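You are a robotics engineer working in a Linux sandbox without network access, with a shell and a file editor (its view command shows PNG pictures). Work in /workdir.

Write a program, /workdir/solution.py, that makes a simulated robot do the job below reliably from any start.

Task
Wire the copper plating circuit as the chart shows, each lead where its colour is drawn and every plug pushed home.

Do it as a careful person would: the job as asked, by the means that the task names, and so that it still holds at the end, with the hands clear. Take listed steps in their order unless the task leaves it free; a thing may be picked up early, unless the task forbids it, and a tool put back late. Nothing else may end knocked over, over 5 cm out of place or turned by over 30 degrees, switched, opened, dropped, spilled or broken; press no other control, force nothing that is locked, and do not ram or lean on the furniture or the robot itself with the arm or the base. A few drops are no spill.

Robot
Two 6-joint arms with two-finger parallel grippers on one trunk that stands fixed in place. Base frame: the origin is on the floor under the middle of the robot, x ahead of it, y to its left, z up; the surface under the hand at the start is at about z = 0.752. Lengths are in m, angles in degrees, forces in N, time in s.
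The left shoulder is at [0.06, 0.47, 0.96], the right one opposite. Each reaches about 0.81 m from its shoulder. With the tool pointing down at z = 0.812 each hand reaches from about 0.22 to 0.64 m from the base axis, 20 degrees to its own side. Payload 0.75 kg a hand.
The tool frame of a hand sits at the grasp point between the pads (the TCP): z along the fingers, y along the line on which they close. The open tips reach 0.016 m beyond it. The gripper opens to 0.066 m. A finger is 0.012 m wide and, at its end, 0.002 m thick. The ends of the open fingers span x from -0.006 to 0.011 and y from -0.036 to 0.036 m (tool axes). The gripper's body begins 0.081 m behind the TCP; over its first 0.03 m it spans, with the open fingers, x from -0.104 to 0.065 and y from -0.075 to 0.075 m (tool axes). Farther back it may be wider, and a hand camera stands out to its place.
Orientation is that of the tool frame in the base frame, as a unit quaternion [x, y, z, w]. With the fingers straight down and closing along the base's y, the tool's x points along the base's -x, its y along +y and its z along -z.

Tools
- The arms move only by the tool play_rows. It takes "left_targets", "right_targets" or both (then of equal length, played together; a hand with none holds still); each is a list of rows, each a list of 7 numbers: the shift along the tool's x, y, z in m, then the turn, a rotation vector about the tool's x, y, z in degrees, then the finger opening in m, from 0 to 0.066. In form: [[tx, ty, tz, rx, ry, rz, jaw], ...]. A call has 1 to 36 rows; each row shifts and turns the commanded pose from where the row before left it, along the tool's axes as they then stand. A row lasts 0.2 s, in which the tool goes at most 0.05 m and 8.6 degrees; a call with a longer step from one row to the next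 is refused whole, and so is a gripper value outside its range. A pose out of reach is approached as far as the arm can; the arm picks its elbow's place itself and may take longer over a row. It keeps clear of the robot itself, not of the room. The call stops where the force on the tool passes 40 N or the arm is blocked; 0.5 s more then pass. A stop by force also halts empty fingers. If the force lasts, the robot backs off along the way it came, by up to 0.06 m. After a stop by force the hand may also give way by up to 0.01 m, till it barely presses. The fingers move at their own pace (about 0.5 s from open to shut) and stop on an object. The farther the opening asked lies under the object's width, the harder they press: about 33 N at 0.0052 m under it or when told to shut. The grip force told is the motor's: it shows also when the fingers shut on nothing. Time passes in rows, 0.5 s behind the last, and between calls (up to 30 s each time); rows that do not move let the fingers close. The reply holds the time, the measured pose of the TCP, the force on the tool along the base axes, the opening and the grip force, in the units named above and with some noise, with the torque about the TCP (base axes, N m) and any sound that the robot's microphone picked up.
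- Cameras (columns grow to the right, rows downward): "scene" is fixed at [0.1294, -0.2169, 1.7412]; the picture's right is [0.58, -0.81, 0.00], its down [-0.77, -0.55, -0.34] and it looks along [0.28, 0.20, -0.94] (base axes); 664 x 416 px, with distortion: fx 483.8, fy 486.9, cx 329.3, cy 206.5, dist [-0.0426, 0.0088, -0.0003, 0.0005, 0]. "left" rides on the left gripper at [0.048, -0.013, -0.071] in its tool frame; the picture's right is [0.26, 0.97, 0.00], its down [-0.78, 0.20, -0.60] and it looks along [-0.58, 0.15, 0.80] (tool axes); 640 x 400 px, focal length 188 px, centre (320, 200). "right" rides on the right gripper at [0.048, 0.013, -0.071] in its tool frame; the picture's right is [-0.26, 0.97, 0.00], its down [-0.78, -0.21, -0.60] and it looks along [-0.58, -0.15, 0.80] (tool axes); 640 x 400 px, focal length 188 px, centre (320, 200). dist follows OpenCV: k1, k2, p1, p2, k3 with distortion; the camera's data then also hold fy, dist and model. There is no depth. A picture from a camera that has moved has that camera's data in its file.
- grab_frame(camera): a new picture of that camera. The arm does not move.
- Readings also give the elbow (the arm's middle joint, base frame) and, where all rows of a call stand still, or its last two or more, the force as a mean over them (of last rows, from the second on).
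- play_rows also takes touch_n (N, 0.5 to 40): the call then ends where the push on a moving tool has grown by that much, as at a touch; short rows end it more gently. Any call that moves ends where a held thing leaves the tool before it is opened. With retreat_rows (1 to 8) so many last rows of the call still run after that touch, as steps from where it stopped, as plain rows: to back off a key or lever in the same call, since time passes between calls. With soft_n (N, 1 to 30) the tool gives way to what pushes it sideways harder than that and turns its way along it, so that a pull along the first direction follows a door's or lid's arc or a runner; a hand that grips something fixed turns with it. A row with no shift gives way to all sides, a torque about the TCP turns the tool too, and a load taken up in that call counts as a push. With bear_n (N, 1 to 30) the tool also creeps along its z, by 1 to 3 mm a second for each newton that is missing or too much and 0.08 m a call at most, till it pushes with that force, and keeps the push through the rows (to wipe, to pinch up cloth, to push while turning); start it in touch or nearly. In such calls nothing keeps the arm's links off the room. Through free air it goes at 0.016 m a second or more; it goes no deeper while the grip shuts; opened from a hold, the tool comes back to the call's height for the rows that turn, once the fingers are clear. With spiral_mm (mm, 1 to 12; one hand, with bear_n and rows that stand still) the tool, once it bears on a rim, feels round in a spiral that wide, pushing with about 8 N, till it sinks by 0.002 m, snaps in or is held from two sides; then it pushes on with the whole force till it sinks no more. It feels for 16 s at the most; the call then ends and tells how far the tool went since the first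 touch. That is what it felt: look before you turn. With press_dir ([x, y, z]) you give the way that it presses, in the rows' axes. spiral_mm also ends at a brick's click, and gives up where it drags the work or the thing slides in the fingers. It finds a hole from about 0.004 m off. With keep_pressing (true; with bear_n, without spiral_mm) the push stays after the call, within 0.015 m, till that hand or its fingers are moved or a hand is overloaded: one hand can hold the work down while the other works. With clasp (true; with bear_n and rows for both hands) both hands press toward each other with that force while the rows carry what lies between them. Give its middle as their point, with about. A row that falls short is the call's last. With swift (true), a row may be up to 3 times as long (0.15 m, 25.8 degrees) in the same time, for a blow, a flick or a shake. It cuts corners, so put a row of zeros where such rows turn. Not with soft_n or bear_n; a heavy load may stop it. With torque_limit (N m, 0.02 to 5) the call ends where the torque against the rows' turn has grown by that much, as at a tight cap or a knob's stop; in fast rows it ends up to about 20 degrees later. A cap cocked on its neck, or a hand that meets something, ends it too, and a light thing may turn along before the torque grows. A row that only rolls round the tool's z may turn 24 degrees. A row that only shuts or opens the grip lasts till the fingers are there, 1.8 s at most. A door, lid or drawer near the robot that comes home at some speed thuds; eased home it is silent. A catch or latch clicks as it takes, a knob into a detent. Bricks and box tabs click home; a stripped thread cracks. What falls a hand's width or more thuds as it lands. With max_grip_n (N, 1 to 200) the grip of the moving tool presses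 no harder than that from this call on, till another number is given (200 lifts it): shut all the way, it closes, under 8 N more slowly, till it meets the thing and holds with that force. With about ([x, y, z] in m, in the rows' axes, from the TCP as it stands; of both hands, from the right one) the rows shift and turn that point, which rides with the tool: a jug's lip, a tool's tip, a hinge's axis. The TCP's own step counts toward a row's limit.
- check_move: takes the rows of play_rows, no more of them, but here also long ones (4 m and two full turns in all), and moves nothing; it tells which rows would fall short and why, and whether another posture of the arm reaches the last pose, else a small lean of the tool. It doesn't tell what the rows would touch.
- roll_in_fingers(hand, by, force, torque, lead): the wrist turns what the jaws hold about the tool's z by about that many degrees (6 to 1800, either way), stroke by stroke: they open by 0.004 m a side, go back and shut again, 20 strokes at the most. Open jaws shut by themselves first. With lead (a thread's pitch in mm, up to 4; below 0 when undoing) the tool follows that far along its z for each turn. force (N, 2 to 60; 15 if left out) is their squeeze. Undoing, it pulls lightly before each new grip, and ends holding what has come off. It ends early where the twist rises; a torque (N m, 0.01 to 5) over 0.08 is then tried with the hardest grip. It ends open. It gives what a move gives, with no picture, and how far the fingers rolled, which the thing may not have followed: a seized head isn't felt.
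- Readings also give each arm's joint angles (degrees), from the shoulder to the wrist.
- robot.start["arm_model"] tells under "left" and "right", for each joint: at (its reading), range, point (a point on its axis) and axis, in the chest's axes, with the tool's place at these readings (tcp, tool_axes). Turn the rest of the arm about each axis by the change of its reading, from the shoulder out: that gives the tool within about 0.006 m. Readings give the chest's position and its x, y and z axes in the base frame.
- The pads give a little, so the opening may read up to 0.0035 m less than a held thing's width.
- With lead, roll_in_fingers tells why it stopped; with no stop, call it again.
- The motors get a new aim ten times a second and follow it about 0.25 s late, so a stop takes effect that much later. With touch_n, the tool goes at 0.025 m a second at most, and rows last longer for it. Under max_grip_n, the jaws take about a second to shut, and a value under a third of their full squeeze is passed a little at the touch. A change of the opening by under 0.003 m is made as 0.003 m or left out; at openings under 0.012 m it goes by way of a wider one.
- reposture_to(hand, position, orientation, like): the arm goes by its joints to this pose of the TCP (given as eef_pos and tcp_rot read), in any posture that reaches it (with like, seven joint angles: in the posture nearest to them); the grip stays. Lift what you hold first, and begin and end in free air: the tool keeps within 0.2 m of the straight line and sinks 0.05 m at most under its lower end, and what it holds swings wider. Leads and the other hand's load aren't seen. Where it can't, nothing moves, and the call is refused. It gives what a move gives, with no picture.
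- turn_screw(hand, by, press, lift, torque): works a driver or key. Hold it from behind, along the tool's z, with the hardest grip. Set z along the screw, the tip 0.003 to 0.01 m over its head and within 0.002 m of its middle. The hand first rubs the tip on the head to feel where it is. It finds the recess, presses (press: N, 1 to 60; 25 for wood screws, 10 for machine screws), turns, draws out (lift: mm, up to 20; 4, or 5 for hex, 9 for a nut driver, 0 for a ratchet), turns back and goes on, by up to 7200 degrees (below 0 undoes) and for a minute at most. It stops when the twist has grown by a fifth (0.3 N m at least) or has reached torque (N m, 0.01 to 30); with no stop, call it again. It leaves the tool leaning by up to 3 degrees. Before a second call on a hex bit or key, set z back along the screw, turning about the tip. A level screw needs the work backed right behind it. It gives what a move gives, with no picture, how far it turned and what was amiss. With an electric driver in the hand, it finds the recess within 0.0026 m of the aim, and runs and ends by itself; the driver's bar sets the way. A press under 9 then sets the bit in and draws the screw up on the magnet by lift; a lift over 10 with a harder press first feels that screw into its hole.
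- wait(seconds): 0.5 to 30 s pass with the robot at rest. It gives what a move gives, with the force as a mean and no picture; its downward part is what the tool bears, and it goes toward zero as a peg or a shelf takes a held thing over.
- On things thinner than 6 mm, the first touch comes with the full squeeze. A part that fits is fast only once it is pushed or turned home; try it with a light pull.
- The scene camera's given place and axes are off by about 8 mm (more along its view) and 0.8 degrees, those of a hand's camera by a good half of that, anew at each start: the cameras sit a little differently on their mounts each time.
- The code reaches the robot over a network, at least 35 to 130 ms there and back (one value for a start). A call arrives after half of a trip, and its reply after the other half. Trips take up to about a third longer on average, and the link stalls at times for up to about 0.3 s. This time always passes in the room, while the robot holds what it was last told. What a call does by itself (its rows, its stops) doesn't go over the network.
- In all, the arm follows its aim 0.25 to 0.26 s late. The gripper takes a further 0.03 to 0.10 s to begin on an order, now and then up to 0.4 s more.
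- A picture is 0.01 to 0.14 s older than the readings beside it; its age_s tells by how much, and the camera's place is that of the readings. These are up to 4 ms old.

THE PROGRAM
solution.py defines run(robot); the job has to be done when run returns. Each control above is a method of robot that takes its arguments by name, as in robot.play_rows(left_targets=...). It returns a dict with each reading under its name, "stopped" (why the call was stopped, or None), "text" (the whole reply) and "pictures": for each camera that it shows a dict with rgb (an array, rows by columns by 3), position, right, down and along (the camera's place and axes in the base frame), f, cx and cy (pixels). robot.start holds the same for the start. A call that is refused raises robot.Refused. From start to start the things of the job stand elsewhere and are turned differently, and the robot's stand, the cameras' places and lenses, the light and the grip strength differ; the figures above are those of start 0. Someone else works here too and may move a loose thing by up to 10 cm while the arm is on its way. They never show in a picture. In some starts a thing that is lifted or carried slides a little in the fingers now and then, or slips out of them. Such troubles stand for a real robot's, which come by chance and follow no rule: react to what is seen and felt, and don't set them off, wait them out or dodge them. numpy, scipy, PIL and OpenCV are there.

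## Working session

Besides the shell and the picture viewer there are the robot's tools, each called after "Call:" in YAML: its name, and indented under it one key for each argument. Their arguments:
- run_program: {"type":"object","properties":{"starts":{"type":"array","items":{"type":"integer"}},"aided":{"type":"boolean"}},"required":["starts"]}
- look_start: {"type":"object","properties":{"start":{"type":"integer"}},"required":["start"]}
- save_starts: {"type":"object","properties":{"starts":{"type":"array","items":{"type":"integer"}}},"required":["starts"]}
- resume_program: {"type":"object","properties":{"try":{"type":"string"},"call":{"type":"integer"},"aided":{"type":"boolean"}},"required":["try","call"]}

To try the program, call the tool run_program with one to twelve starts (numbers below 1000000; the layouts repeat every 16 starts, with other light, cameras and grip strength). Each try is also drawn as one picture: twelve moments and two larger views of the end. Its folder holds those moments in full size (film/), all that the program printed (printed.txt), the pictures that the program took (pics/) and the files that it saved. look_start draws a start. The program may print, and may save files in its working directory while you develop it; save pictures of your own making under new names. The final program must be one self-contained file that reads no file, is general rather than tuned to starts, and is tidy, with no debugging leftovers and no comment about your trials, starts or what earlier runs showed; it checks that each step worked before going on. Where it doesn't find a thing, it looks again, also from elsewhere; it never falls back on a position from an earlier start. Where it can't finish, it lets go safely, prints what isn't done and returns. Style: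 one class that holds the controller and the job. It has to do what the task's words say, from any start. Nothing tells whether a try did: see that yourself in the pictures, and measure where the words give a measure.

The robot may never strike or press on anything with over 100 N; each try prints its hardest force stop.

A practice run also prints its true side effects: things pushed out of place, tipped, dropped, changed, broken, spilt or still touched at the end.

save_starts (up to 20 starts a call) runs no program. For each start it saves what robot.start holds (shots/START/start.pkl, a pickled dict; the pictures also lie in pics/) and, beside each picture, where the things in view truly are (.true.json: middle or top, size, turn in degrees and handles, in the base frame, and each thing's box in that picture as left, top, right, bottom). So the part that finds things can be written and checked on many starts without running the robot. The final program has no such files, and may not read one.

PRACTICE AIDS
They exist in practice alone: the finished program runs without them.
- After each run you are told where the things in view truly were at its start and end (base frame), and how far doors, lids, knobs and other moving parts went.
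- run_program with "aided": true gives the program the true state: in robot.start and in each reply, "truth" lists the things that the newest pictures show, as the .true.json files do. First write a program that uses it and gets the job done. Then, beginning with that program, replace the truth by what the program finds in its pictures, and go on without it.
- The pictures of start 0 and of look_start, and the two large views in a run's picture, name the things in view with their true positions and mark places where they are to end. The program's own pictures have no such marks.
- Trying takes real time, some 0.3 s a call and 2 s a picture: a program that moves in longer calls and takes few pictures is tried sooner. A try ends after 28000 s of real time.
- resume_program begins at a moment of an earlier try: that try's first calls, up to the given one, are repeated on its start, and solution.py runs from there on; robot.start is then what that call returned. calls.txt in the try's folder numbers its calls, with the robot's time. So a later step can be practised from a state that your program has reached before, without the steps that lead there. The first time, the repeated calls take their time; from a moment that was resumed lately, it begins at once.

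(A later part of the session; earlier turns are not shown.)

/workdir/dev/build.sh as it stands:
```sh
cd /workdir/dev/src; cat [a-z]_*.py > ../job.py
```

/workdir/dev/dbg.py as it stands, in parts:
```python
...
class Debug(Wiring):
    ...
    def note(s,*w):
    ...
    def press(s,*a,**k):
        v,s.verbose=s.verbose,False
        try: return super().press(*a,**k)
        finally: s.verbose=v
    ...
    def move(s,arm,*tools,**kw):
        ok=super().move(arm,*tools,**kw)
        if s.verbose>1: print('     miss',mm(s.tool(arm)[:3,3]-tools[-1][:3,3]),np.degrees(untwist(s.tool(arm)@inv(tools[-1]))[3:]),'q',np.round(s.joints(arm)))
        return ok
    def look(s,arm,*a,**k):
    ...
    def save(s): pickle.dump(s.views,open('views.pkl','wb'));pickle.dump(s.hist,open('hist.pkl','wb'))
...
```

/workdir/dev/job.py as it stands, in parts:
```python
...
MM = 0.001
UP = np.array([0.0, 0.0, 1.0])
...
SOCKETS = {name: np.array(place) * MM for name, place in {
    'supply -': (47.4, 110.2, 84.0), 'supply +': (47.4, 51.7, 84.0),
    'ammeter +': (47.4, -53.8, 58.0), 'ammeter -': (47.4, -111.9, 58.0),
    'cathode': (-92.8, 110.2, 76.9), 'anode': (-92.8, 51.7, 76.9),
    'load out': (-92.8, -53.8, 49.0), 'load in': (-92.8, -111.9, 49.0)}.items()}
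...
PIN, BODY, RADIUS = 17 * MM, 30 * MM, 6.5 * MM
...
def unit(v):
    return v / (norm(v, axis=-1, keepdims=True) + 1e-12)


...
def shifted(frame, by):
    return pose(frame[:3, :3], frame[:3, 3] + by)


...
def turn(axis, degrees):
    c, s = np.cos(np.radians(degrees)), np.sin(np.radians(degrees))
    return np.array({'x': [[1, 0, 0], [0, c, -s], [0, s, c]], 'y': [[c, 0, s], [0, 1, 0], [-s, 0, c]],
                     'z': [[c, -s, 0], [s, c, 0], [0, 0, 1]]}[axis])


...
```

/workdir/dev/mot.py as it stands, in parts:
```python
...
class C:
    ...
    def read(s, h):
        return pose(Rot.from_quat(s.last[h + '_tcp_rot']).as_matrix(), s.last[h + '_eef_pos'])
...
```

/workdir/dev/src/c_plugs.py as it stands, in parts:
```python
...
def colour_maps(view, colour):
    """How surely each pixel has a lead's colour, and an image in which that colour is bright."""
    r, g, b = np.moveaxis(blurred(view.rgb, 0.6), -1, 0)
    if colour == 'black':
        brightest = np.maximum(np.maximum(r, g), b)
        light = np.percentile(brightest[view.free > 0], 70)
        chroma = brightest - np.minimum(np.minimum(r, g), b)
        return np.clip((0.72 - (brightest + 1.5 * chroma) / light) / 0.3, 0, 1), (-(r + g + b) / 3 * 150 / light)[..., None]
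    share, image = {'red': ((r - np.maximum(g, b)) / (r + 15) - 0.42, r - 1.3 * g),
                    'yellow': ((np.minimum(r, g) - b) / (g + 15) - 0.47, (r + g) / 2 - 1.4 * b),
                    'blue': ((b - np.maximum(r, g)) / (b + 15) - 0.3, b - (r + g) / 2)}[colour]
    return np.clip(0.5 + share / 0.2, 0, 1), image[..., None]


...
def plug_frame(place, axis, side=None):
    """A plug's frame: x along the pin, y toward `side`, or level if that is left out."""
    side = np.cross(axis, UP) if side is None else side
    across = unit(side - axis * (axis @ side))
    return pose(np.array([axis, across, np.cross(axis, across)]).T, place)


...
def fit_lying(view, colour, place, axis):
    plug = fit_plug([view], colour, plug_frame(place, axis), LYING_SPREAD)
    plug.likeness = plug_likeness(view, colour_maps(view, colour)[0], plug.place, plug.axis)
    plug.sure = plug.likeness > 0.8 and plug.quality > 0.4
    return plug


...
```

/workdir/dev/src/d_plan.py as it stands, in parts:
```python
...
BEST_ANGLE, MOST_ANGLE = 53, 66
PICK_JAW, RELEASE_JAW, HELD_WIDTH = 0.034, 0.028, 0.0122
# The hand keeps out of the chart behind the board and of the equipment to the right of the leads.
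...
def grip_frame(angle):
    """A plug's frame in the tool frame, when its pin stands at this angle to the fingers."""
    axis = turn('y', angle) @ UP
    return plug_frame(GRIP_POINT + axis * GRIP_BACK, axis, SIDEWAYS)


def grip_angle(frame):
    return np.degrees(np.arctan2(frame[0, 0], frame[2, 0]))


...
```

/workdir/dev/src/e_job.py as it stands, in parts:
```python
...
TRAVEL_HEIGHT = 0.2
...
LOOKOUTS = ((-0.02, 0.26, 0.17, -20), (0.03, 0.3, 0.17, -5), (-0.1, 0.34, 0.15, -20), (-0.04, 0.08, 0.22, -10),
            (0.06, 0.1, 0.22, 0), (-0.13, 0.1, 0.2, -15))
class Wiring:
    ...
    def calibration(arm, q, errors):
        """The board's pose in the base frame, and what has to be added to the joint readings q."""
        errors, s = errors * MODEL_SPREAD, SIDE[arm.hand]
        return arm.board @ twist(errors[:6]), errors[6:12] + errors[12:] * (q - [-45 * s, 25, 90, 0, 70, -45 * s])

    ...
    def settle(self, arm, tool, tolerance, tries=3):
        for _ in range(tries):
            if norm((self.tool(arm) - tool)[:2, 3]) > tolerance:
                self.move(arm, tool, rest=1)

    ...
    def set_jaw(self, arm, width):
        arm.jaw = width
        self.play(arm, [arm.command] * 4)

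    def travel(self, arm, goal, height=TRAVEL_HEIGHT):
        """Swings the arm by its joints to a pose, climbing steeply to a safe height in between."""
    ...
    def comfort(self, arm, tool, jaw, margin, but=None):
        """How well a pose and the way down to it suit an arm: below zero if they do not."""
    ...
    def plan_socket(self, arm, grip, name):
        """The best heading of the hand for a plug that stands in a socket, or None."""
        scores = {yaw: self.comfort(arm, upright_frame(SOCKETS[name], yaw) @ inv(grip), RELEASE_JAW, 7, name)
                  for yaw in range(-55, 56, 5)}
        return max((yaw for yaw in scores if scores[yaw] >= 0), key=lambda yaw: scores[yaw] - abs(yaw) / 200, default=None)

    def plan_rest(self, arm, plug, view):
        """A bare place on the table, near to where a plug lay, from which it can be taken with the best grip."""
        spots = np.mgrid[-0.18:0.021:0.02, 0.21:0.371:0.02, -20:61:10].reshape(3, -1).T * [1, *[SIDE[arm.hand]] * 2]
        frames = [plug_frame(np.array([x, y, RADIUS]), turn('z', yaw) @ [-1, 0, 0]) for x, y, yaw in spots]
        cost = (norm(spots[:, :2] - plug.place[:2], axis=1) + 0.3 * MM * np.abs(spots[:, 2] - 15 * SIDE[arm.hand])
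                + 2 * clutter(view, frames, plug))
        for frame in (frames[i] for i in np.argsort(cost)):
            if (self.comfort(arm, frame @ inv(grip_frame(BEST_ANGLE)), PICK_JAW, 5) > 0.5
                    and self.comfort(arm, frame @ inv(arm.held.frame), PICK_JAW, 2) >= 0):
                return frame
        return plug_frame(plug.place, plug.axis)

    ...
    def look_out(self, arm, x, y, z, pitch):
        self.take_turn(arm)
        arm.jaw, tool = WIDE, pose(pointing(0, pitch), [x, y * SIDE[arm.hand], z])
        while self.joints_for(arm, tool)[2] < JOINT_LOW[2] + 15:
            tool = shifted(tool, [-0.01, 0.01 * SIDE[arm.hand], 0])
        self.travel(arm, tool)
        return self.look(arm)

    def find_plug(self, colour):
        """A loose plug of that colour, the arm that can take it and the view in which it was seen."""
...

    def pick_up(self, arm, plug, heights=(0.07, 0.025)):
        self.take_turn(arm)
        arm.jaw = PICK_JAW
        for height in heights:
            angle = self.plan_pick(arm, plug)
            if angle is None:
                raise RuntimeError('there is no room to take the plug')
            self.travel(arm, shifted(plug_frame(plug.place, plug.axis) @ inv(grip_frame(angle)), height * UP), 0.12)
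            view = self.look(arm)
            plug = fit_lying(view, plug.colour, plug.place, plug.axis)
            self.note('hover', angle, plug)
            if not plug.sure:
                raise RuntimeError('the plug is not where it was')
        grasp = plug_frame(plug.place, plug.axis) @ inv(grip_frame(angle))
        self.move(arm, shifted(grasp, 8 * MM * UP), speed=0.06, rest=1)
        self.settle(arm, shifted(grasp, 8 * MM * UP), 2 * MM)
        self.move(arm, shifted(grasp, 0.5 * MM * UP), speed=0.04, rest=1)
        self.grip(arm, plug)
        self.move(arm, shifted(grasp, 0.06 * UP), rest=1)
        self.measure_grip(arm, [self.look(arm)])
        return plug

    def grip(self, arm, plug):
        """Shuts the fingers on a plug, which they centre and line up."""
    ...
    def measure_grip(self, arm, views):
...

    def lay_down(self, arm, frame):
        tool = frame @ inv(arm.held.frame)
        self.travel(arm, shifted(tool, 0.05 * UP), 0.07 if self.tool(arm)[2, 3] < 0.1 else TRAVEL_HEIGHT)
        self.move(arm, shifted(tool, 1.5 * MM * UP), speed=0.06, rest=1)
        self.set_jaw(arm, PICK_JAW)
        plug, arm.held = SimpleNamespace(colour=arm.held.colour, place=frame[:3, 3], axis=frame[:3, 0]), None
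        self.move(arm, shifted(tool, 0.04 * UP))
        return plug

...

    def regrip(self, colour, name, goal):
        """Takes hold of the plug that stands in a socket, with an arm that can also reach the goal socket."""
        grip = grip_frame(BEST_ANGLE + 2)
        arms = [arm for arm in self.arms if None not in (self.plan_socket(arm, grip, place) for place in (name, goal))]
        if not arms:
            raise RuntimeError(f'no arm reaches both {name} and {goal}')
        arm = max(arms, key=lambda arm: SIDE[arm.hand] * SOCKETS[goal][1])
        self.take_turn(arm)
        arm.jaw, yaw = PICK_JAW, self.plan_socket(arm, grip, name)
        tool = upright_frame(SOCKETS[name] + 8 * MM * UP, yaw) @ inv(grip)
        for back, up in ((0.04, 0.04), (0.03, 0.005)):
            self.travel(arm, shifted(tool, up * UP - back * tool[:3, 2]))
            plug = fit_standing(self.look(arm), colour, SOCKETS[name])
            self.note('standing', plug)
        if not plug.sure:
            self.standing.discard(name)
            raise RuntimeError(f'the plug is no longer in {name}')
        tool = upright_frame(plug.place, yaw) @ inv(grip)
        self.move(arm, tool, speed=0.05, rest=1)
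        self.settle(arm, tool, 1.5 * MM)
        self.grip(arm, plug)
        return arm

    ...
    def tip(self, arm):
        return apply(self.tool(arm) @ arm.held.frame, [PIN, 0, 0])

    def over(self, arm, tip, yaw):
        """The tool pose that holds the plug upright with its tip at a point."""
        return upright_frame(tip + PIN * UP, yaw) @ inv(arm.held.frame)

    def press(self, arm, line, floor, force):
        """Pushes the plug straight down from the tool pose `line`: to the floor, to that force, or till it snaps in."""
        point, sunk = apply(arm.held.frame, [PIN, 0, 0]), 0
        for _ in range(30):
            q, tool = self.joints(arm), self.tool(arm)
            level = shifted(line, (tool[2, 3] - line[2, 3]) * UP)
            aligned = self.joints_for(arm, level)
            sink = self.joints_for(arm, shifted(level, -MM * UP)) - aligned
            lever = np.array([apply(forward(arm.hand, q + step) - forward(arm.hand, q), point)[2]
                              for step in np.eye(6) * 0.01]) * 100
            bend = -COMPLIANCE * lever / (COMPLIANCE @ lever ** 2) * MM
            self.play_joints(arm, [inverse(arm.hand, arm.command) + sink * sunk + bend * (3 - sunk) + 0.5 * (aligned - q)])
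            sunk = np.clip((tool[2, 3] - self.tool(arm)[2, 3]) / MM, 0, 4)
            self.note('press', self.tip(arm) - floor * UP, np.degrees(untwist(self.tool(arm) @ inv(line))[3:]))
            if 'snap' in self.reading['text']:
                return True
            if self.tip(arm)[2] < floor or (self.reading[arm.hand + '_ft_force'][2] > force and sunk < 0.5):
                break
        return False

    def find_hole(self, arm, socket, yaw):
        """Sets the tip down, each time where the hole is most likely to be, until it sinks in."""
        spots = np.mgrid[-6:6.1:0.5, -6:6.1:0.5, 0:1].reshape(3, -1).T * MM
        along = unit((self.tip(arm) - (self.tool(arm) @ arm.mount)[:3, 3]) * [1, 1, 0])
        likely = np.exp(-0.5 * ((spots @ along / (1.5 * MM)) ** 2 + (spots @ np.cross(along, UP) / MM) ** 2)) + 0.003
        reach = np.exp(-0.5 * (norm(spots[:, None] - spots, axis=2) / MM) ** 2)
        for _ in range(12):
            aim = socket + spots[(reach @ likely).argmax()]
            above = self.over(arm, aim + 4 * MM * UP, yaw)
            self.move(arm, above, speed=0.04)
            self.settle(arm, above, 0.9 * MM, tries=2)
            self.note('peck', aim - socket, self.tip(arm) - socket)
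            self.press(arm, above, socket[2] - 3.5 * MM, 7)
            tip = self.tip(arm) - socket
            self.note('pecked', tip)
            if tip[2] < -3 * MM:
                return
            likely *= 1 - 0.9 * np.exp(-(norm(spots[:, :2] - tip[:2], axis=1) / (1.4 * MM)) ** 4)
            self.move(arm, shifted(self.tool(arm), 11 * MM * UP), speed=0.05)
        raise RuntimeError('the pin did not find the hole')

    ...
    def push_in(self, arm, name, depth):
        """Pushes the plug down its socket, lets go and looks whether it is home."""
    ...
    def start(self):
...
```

View /workdir/view/a.png

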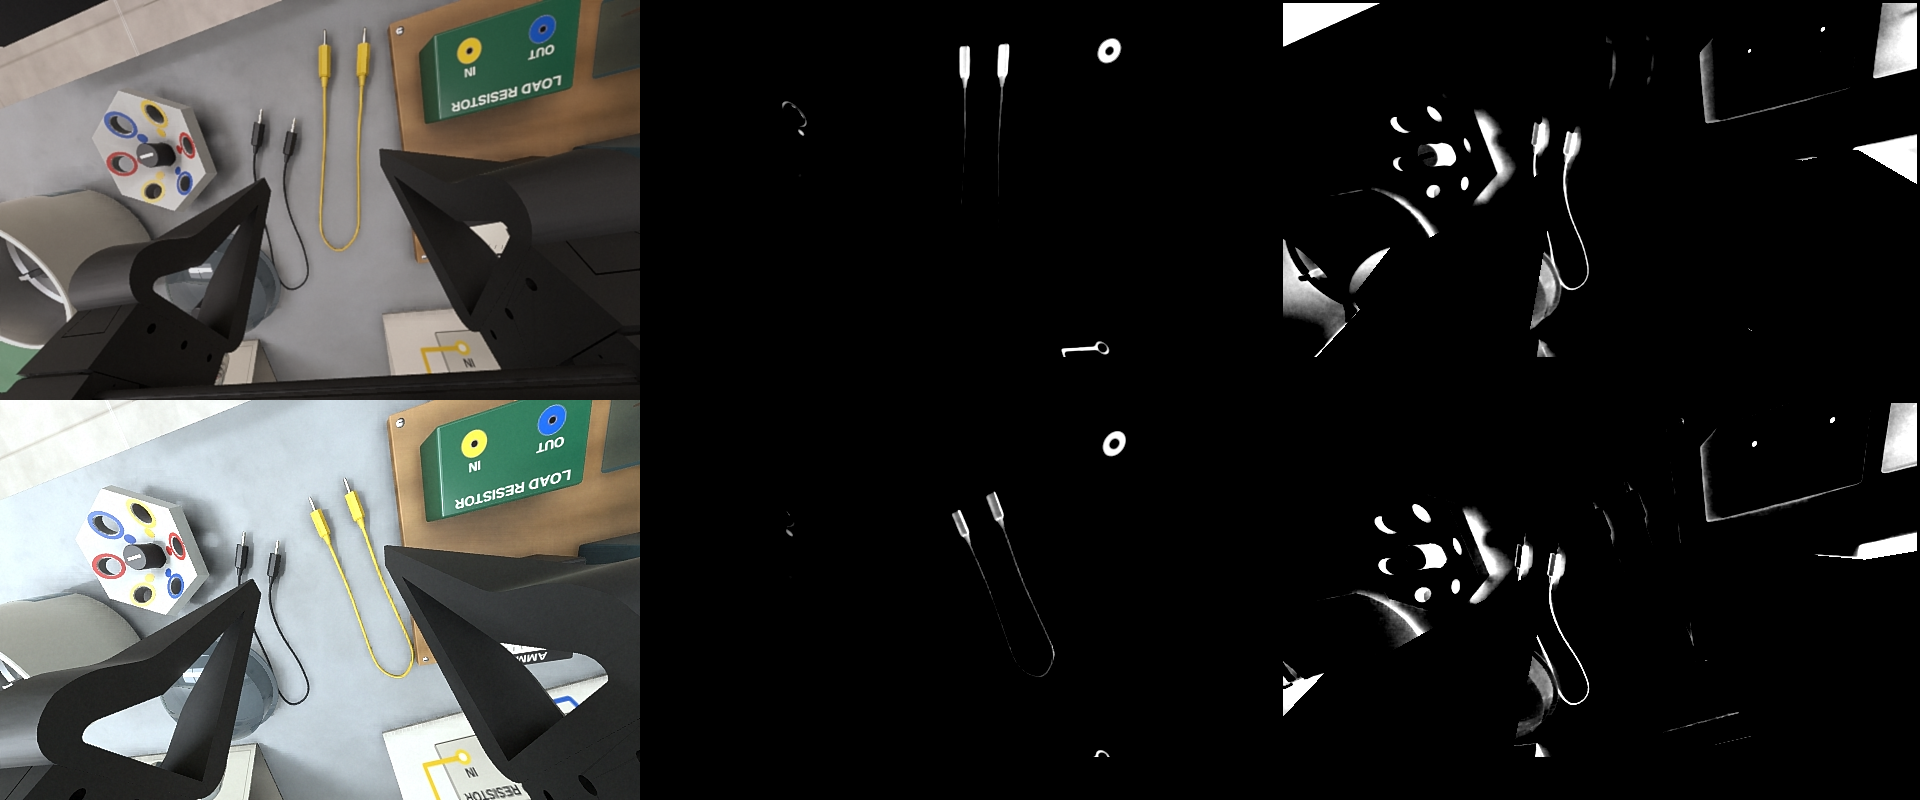

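```bash
cd /workdir/dev/src; python3 - <<'E'
s=open('c_plugs.py').read()
s=s.replace("""'yellow': ((np.minimum(r, g) - b) / (g + 15) - 0.47,""","""'yellow': ((np.minimum(r, g) - b - 0.8 * np.abs(r - g)) / (g + 15) - 0.25,""")
open('c_plugs.py','w').write(s)
s=open('e_job.py').read()
a=s.index("    def lay_down");b=s.index("    def regrip")
s=s[:a]+'''    def lay_down(self, arm, frame, jaw):
        """Puts the held plug on the table and opens the fingers that far."""
        tool = frame @ inv(arm.held.frame)
        self.travel(arm, shifted(tool, 0.05 * UP), 0.07 if self.tool(arm)[2, 3] < 0.1 else TRAVEL_HEIGHT)
        self.move(arm, shifted(tool, MM * UP), speed=0.06, rest=1)
        held, arm.held = arm.held, None
        frame = self.tool(arm) @ held.frame
        self.set_jaw(arm, jaw)
        return SimpleNamespace(colour=held.colour, frame=plug_frame(frame[:3, 3] * [1, 1, 0] + RADIUS * UP,
                                                                    unit(frame[:3, 0] * [1, 1, 0])))

    def mend_grip(self, arm, frame):
        """Rests the plug on the table between loose fingers, which keep its cord from turning it, and takes it anew."""
        plug = self.lay_down(arm, frame, LOOSE_JAW)
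        grasp = plug.frame @ inv(grip_frame(BEST_ANGLE))
        self.move(arm, shifted(self.tool(arm), MM * UP), shifted(grasp, MM * UP), rest=1)
        self.grip(arm, plug)
        self.move(arm, shifted(grasp, 0.06 * UP), rest=1)
        self.measure_grip(arm, [self.look(arm)])

    def fetch(self, colour, names):
        """Picks up a plug so that it can go into one of these sockets; gives the arm and the first such socket."""
        arm, plug, view = self.find_plug(colour)
        plug = self.pick_up(arm, plug)
        names = [name for name in names if self.plan_socket(arm, grip_frame(BEST_ANGLE + 2), name) is not None]
        for _ in range(3):
            if grip_angle(arm.held.frame) < MOST_ANGLE and self.plan_socket(arm, arm.held.frame, names[0]) is not None:
                return arm, names[0]
            self.mend_grip(arm, self.plan_rest(arm, plug, view))
        raise RuntimeError('no grip on the plug suits its socket')

'''+s[b:]
s=s.replace("def pick_up(self, arm, plug, heights=(0.07, 0.025)):","def pick_up(self, arm, plug):").replace("for height in heights:","for height in (0.07, 0.025):")
s=s.replace("""            above = self.over(arm, aim + 4 * MM * UP, yaw)
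            self.move(arm, above, speed=0.04)
            self.settle(arm, above, 0.9 * MM, tries=2)
            self.note('peck', aim - socket, self.tip(arm) - socket)
            self.press(arm, above, socket[2] - 3.5 * MM, 7)""","""            for height in (6 * MM, 1.5 * MM):
                self.move(arm, self.over(arm, aim + height * UP, yaw), speed=0.03)
            self.note('peck', aim - socket, self.tip(arm) - socket)
            self.press(arm, self.over(arm, aim, yaw), socket[2] - 3.5 * MM, 7)""")
s=s.replace("""        self.move(arm, shifted(grasp, 8 * MM * UP), speed=0.06, rest=1)
        self.settle(arm, shifted(grasp, 8 * MM * UP), 2 * MM)
        self.move(arm, shifted(grasp, 0.5 * MM * UP), speed=0.04, rest=1)
""","""        for height in (7 * MM, 0.5 * MM):
            self.move(arm, shifted(grasp, height * UP), speed=0.05, rest=1)
""")
s=s.replace("self.comfort(arm, frame @ inv(grip_frame(BEST_ANGLE)), PICK_JAW, 5) > 0.5","self.comfort(arm, frame @ inv(grip_frame(BEST_ANGLE)), LOOSE_JAW, 5) > 0.5").replace("self.comfort(arm, frame @ inv(arm.held.frame), PICK_JAW, 2) >= 0","self.comfort(arm, frame @ inv(arm.held.frame), LOOSE_JAW, 2) >= 0")
s=s.replace("self.note('press', self.tip(arm) - floor * UP,","self.note('press', self.tip(arm) - min(SOCKETS.values(), key=lambda p: norm(p - self.tip(arm))),")
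open('e_job.py','w').write(s)
s=open('d_plan.py').read()
s=s.replace("PICK_JAW, RELEASE_JAW, HELD_WIDTH = 0.034, 0.028, 0.0122","PICK_JAW, RELEASE_JAW, LOOSE_JAW, HELD_WIDTH = 0.034, 0.028, 0.0165, 0.0123")
open('d_plan.py','w').write(s)
E
cd /workdir; sh dev/build.sh; cp solution.py dev/head_full.py
cat > solution.py <<'E'
import sys, glob
sys.path.insert(0, '/workdir/dev')
from dbg import *
def run(robot):
    c = Debug(robot)
    try: go(c, robot)
    finally: c.save()
def go(c, robot):
    c.start(); L, R = c.arms
    view = c.look_out(R, *LOOKOUTS[0])
    B = c.calibration(R, np.zeros(6), R.errors)[0][:3, 3]; B = np.array([.418 if B[0] < .443 else .468, round(B[1] / .05) * .05 + .001, .74])
    t = max((t for t in c.robot.truth if t['name'] == 'black banana plug'), key=lambda t: t['centre'][1])
    a = turn('z', t['yaw'] + 90) @ [-1, 0, 0.]; p = np.array(t['centre']) - B + a * .0115; p[2] = RADIUS
    plug = fit_lying(view, 'black', p, a); c.note('truth', p, plug)
    import job
    old = job.fit_lying
    def lenient(*a):
        p = old(*a); p.sure = True; return p
    job.fit_lying = lenient
    plug = c.pick_up(R, plug)
    for name in ('supply -', 'cathode'):
        yaw = c.plan_socket(R, R.held.frame, name)
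        if yaw is None: continue
        S = SOCKETS[name]
        c.travel(R, c.over(R, S + 45 * MM * UP, yaw)); views = [c.look(R)]; c.measure_grip(R, views)
        for h in (.026, .012):
            c.move(R, c.over(R, S + h * UP, yaw), speed=.06, rest=1); views.append(c.look(R)); c.measure_grip(R, views)
        if name == 'cathode' or c.plan_socket(R, R.held.frame, 'cathode') is None: break
        c.move(R, c.over(R, S + .045 * UP, yaw))
    c.find_hole(R, S, yaw); c.standing.add(name); c.push_in(R, name, 2 * PIN)
    for l in LOOKOUTS[:4]: c.look_out(R, *l)
E
```

```text
(no output)
```

Call:
run_program:
  starts: [100,101,102,103,104,105,106,107,108,109]
  aided: true

```text
start 100: the program ran to its end; ended at 91 s after 70 calls; force stops 0; side effects: none; picture: runs/011_start100/film.png
truly, at the start (base frame, m): red test lead middle [0.405, 0.16, 0.743]; red banana plug middle [0.262, 0.186, 0.747], turned -92.0 degrees; red banana plug middle [0.26, 0.143, 0.747], turned -92.0 degrees; yellow test lead middle [0.517, -0.26, 0.743]; yellow banana plug middle [0.372, -0.273, 0.747], turned -76.0 degrees; yellow banana plug middle [0.382, -0.316, 0.747], turned -76.0 degrees; blue test lead middle [0.479, 0.286, 0.743]; blue banana plug middle [0.334, 0.279, 0.747], turned -79.0 degrees; blue banana plug middle [0.342, 0.235, 0.747], turned -79.0 degrees; black test lead middle [0.523, -0.413, 0.742]; black banana plug middle [0.39, -0.375, 0.747], turned -110.0 degrees; black banana plug middle [0.375, -0.417, 0.747], turned -110.0 degrees; centrifuge rotor middle [0.335, -0.525, 0.761], turned -90.0 degrees
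truly, at the end (base frame, m): red test lead middle [0.405, 0.16, 0.743]; red banana plug middle [0.262, 0.186, 0.747], turned -92.0 degrees; red banana plug middle [0.26, 0.143, 0.747], turned -92.0 degrees; yellow test lead middle [0.517, -0.26, 0.743]; yellow banana plug middle [0.372, -0.273, 0.747], turned -76.0 degrees; yellow banana plug middle [0.383, -0.316, 0.747], turned -73.0 degrees; blue test lead middle [0.479, 0.286, 0.743]; blue banana plug middle [0.334, 0.279, 0.747], turned -79.0 degrees; blue banana plug middle [0.342, 0.235, 0.747], turned -79.0 degrees; black test lead middle [0.394, -0.091, 0.796]; black banana plug middle [0.326, 0.06, 0.828], turned -74.0 degrees; black banana plug middle [0.41, -0.331, 0.749], turned 79.0 degrees; wiring chart middle [0.766, -0.088, 0.873], turned -96.0 degrees; centrifuge rotor middle [0.335, -0.525, 0.761], turned -90.0 degrees
 0.0121
  * press [-1.8  0.7 -9.4] [-0.3 -0.2  0.1] lag [-0.1 -0.7 -0.6 -0.9  0.9 -0.2] F [-0.1, -2.9, 6.3] 0.0121
  * press [-1.7  0.6 -9.9] [ 0. -0.  0.] lag [-0.1 -1.  -0.5 -0.8  0.8 -0.3] F [-1.1, -0.7, 7.2] 0.0121
  * press [ -1.6   0.6 -10.4] [ 0.1 -0.1  0.1] lag [-0.1 -1.2 -0.5 -1.1  0.8 -0. ] F [-1.3, -0.2, 8.5] 0.0121
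  * press [ -1.6   0.6 -10.7] [ 0.1 -0.1  0.1] lag [-0.1 -1.4 -0.5 -1.3  0.9  0.1] F [-0.3, 0.7, 9.5] 0.0121
  * press [ -1.6   0.6 -11.2] [-0.  -0.1  0.1] lag [-0.1 -1.5 -0.7 -1.5  0.9 -0. ] F [-1.0, -0.4, 11.1] 0.0121
  * press [ -1.6   0.7 -11.9] [-0.  -0.1  0.3] lag [-0.1 -1.7 -0.6 -1.8  0.8  0.1] F [-1.8, 0.5, 13.5] 0.0121
  * press [ -1.6   0.6 -12.3] [-0.  -0.1  0.3] lag [-0.1 -2.  -0.6 -2.1  0.7  0.1] F [-1.1, -0.4, 14.1] 0.0121
#58 right 1 t 70.9 at [-103.1  108.2  102. ] lag [-0.1 -1.8 -0.6 -2.3  0.7  0.4] F [1.5, 0.5, 12.3] w 0.0121 28.0   ['heard: snap']
  * press [ -1.9   0.2 -16.3] [-0.1  0.1  0.2] lag [-0.1 -1.8 -0.6 -2.3  0.7  0.4] F [1.5, 0.5, 12.3] 0.0121
#59 right 2 t 71.9 at [-103.1  108.2  102.1] lag [-0.   0.5 -0.1  0.2  0.1 -0.1] F [-1.7, -4.5, -2.3] w 0.0121 28.0   
#60 right 4 t 74.0 at [-103.1  108.3  102.2] lag [-0.   0.5 -0.1  0.2  0.1 -0.1] F [0.1, -1.3, 1.5] w 0.0281 0.0   
#61 right 4 t 75.5 at [-131.2   99.4  126.3] lag [-0.3  2.1 -0.3 -0.6 -0.1  0.1] F [1.5, 6.6, -3.7] w 0.0281 0.0   
#62 look 9 right True q 0.43 n 401 s 0.3 [-0.4  0.3 -0.4] [ 0.  -0.  -0.1]
       truth bla [-92.5 110.   88. ] yaw 16 tilt 0 ; tool pitch 62.6 
  * standing True black [-93.  110.2  77.6] yaw 94.3 pitch -89.4 q 0.63 sh 1.00 like 0.00 gap 0.7
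#63 right 25 t 81.7 at [ -20.1 -258.1  169.9] lag [ 0.1 -0.5 -0.6  0.1 -0.   0.2] F [-0.5, 0.4, 2.1] w 0.0659 0.1   
#64 look 10 right True q 0.56 n 168 s 0.2 [ 0.4 -0.6  0.4] [-0.1  0.1  0. ]
       truth  ; tool pitch 20.3 
#65 right 7 t 84.1 at [  28.4 -301.1  169.2] lag [ 0.  -0.8 -0.3  0.3  0.4 -0. ] F [1.2, -1.2, 1.3] w 0.0659 0.1   
#66 look 11 right True q 0.45 n 133 s 1.1 [1.2 1.  0.2] [-0.1  0.1  0.2]
       truth  ; tool pitch 5.2 
#67 right 9 t 86.8 at [-101.2 -339.5  149.3] lag [-0.  -0.9 -0.   0.3 -0.5 -0.3] F [0.3, 0.2, 1.4] w 0.0659 0.1   
#68 look 12 right True q 0.47 n 90 s 0.1 [-0.1 -0.4  0.3] [ 0.1 -0.  -0. ]
       truth  ; tool pitch 20.1 
#69 right 13 t 90.3 at [-41.4 -81.8 218.6] lag [-0.3 -0.7  0.8 -0.  -0.2 -0.2] F [-4.3, -4.7, -1.9] w 0.0659 0.0   
#70 look 13 right True q 0.63 n 551 s 1.9 [-0.6  0.6 -1.5] [ 0.  -0.4 -0. ]
       truth  ; tool pitch 10.7

start 101: the program ran to its end; ended at 93 s after 69 calls; force stops 0; side effects: none; picture: runs/011_start101/film.png
truly, at the start (base frame, m): red test lead middle [0.48, 0.239, 0.743]; red banana plug middle [0.335, 0.242, 0.747], turned -83.0 degrees; red banana plug middle [0.341, 0.2, 0.747], turned -78.0 degrees; yellow test lead middle [0.427, -0.249, 0.743]; yellow banana plug middle [0.292, -0.195, 0.747], turned -103.0 degrees; yellow banana plug middle [0.282, -0.237, 0.747], turned -103.0 degrees; blue test lead middle [0.46, 0.329, 0.743]; blue banana plug middle [0.31, 0.347, 0.747], turned -97.0 degrees; blue banana plug middle [0.326, 0.3, 0.747], turned -80.0 degrees; black test lead middle [0.485, -0.354, 0.742]; black banana plug middle [0.359, -0.302, 0.747], turned -118.0 degrees; black banana plug middle [0.338, -0.341, 0.747], turned -118.0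 degrees; centrifuge rotor middle [0.335, -0.475, 0.761], turned -90.0 degrees
truly, at the end (base frame, m): red test lead middle [0.48, 0.239, 0.743]; red banana plug middle [0.335, 0.242, 0.747], turned -83.0 degrees; red banana plug middle [0.341, 0.2, 0.747], turned -78.0 degrees; yellow test lead middle [0.427, -0.24, 0.743]; yellow banana plug middle [0.292, -0.195, 0.747], turned -103.0 degrees; yellow banana plug middle [0.281, -0.237, 0.747], turned -91.0 degrees; blue test lead middle [0.46, 0.329, 0.743]; blue banana plug middle [0.31, 0.347, 0.747], turned -97.0 degrees; blue banana plug middle [0.326, 0.3, 0.747], turned -80.0 degrees; black test lead middle [0.403, -0.027, 0.789]; black banana plug middle [0.326, 0.11, 0.828], turned -54.0 degrees; black banana plug middle [0.403, -0.262, 0.748], turned -7.0 degrees; red bottle cap middle [0.515, 0.588, 0.76], turned -90.0 degrees; wiring chart middle [0.767, -0.021, 0.873], turned -92.0 degrees; centrifuge rotor middle [0.335, -0.475, 0.761], turned -90.0 degrees; blue bottle cap middle [0.515, 0.663, 0.76], turned -90.0 degrees
 -0.7 -5.2]
  * press [-2.4 -0.9 -9.2] [-0.   0.3 -0.1] lag [ 0.1 -1.1  0.  -0.9 -0.1  0.5] F [0.7, 0.7, 4.4] 0.0122
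  * press [ -2.1  -0.8 -10. ] [-0.1  0.1 -0.1] lag [ 0.1 -1.3 -0.  -0.3  0.  -0.4] F [-3.1, -4.7, 7.6] 0.0122
  * press [ -1.9  -0.6 -10.7] [-0.2 -0.1 -0.1] lag [ 0.2 -1.4 -0.3 -0.1  0.3 -0.7] F [-4.9, -8.7, 10.1] 0.0122
  * press [ -1.7  -0.3 -11. ] [ 0.  -0.2 -0.2] lag [ 0.2 -1.5 -0.5 -0.3  0.5 -0.5] F [-2.8, -2.4, 8.6] 0.0122
  * press [ -1.6  -0.2 -11.4] [ 0.2 -0.2 -0.2] lag [ 0.3 -1.5 -0.6 -0.8  0.7  0. ] F [-4.3, -4.4, 11.9] 0.0122
  * press [ -1.7  -0.2 -12.3] [-0.2 -0.2  0.2] lag [ 0.2 -1.7 -0.7 -0.8  0.5 -0.5] F [-2.3, -2.5, 11.3] 0.0122
  * press [ -1.6  -0.1 -12.5] [-0.  -0.2  0.2] lag [ 0.2 -1.9 -0.8 -1.   0.5 -0.5] F [-2.6, -1.2, 14.0] 0.0122
#57 right 1 t 72.5 at [-99.8 106.  101.3] lag [ 0.1 -1.7 -0.9 -1.2  0.1 -0.1] F [-1.3, 3.2, 9.7] w 0.0122 33.0   ['heard: snap']
  * press [ -1.8  -0.5 -16.5] [-0.   0.3  0.1] lag [ 0.1 -1.7 -0.9 -1.2  0.1 -0.1] F [-1.3, 3.2, 9.7] 0.0122
#58 right 2 t 73.5 at [-99.9 106.1 101.3] lag [ 0.   0.6 -0.1  0.1  0.1  0. ] F [1.7, 1.5, -4.2] w 0.0122 33.3   
#59 right 4 t 75.2 at [-99.9 106.5 101.7] lag [ 0.   0.6 -0.1 -0.2  0.   0.2] F [0.6, 0.4, -0.3] w 0.0281 0.0   
#60 right 4 t 76.7 at [-122.7   89.4  131.5] lag [-0.3  1.7 -0.5 -0.5 -0.2 -0. ] F [1.9, 7.2, -2.9] w 0.0281 0.1   
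#61 look 12 right True q 0.42 n 393 s 0.2 [-0.1 -0.1 -0.3] [-0.1 -0.1  0. ]
       truth bla [-92.5 110.   88. ] yaw 36 tilt 1 ; tool pitch 59.3 
  * standing True black [-92.8 110.5  77.5] yaw 105.2 pitch -89.6 q 0.67 sh 1.00 like 0.00 gap 0.6
#62 right 25 t 82.8 at [ -19.2 -256.8  171.3] lag [ 0.1 -0.5 -0.2  0.2  0.  -0.2] F [-4.4, -1.8, -0.1] w 0.0659 0.0   
#63 look 13 right True q 0.46 n 212 s 0.4 [-0.2 -0.1  1. ] [-0.1 -0.   0.1]
       truth  ; tool pitch 20.1 
#64 right 7 t 85.2 at [  28.5 -297.5  169.5] lag [ 0.2 -0.8 -0.2  1.   0.   0.1] F [1.5, 0.2, 1.9] w 0.0659 0.0   
#65 look 14 right True q 0.37 n 158 s 0.6 [0.4 0.8 0.3] [-0.1  0.   0.1]
       truth  ; tool pitch 5.2 
#66 right 9 t 88.0 at [ -99.8 -337.5  149.9] lag [ 0.  -0.5 -0.6  0.6 -0.2 -0.3] F [1.1, 1.3, 2.0] w 0.0659 0.1   
#67 look 15 right True q 0.44 n 96 s 0.2 [0.  0.  0.6] [ 0.  -0.1  0. ]
       truth  ; tool pitch 20.3 
#68 right 16 t 92.3 at [-39.3 -81.5 220.8] lag [-0.2 -0.7  0.3  0.3  0.1 -0.3] F [-6.4, -7.0, -2.2] w 0.0659 0.0   
#69 look 16 right True q 0.61 n 552 s 0.9 [-0.4  0.6 -0.6] [ 0.1 -0.2  0. ]
       truth  ; tool pitch 10.1

start 102: the program ran to its end; ended at 70 s after 52 calls; force stops 0; side effects: none; picture: runs/011_start102/film.png
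truly, at the start (base frame, m): red test lead middle [0.539, 0.125, 0.742]; red banana plug middle [0.399, 0.151, 0.747], turned -95.0 degrees; red banana plug middle [0.395, 0.107, 0.747], turned -95.0 degrees; yellow test lead middle [0.488, -0.326, 0.743]; yellow banana plug middle [0.344, -0.308, 0.747], turned -88.0 degrees; yellow banana plug middle [0.345, -0.352, 0.747], turned -88.0 degrees; blue test lead middle [0.474, 0.188, 0.742]; blue banana plug middle [0.344, 0.222, 0.747], turned -114.0 degrees; blue banana plug middle [0.327, 0.182, 0.747], turned -114.0 degrees; black test lead middle [0.619, -0.45, 0.743]; black banana plug middle [0.491, -0.379, 0.747], turned -110.0 degrees; black banana plug middle [0.476, -0.421, 0.747], turned -110.0 degrees; wiring chart middle [0.757, 0.014, 0.873], turned -81.0 degrees
truly, at the end (base frame, m): red test lead middle [0.539, 0.125, 0.742]; red banana plug middle [0.399, 0.151, 0.747], turned -95.0 degrees; red banana plug middle [0.395, 0.107, 0.747], turned -95.0 degrees; yellow test lead middle [0.487, -0.322, 0.743]; yellow banana plug middle [0.344, -0.308, 0.747], turned -88.0 degrees; yellow banana plug middle [0.345, -0.352, 0.747], turned -82.0 degrees; blue test lead middle [0.474, 0.188, 0.742]; blue banana plug middle [0.344, 0.222, 0.747], turned -114.0 degrees; blue banana plug middle [0.327, 0.182, 0.747], turned -114.0 degrees; black test lead middle [0.459, -0.126, 0.796]; black banana plug middle [0.376, 0.01, 0.828], turned -84.0 degrees; black banana plug middle [0.469, -0.357, 0.747], turned 1.0 degrees; wiring chart middle [0.757, 0.014, 0.873], turned -81.0 degrees; red bottle cap middle [0.565, 0.488, 0.76], turned -90.0 degrees; centrifuge rotor middle [0.385, -0.575, 0.761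], turned -90.0 degrees
] 0.0122
  * press [ -1.2  -0.1 -10. ] [-0.3 -0.2  0.2] lag [-0.  -1.4 -0.5 -1.7  0.6  0.1] F [1.6, 1.4, 10.4] 0.0122
  * press [ -1.2  -0.2 -10.8] [-0.2 -0.2  0.1] lag [ 0.  -1.5 -0.6 -1.9  0.7  0.3] F [0.2, 2.6, 10.8] 0.0122
  * press [ -1.3  -0.3 -11.2] [-0.1 -0.1  0.2] lag [ 0.  -1.9 -0.4 -2.2  0.6  0.4] F [1.0, 1.0, 12.4] 0.0122
  * press [ -1.5  -0.  -11.8] [ 0.1 -0.   0.1] lag [ 0.  -2.1 -0.5 -2.3  0.6  0.6] F [1.2, 2.4, 13.9] 0.0122
  * press [ -1.6  -0.1 -12.1] [-0.  0.  0.] lag [ 0.1 -2.3 -0.5 -2.3  0.7  0.4] F [1.3, 1.9, 14.4] 0.0122
  * press [ -1.3  -0.1 -12.5] [-0.  0.  0.] lag [ 0.  -2.5 -0.6 -2.4  0.7  0.5] F [1.3, 2.1, 16.0] 0.0122
  * press [ -1.2  -0.1 -13.2] [-0.2  0.   0.1] lag [ 0.  -2.7 -0.7 -2.5  0.7  0.3] F [3.5, -0.8, 15.4] 0.0122
#40 right 1 t 51.4 at [-103.1  109.6   99.9] lag [-0.  -2.5 -0.9 -2.4  0.6  0.1] F [2.1, 3.4, 16.7] w 0.0122 33.2   ['heard: snap']
  * press [ -1.3  -0.3 -17. ] [-0.3  0.3  0.1] lag [-0.  -2.5 -0.9 -2.4  0.6  0.1] F [2.1, 3.4, 16.7] 0.0122
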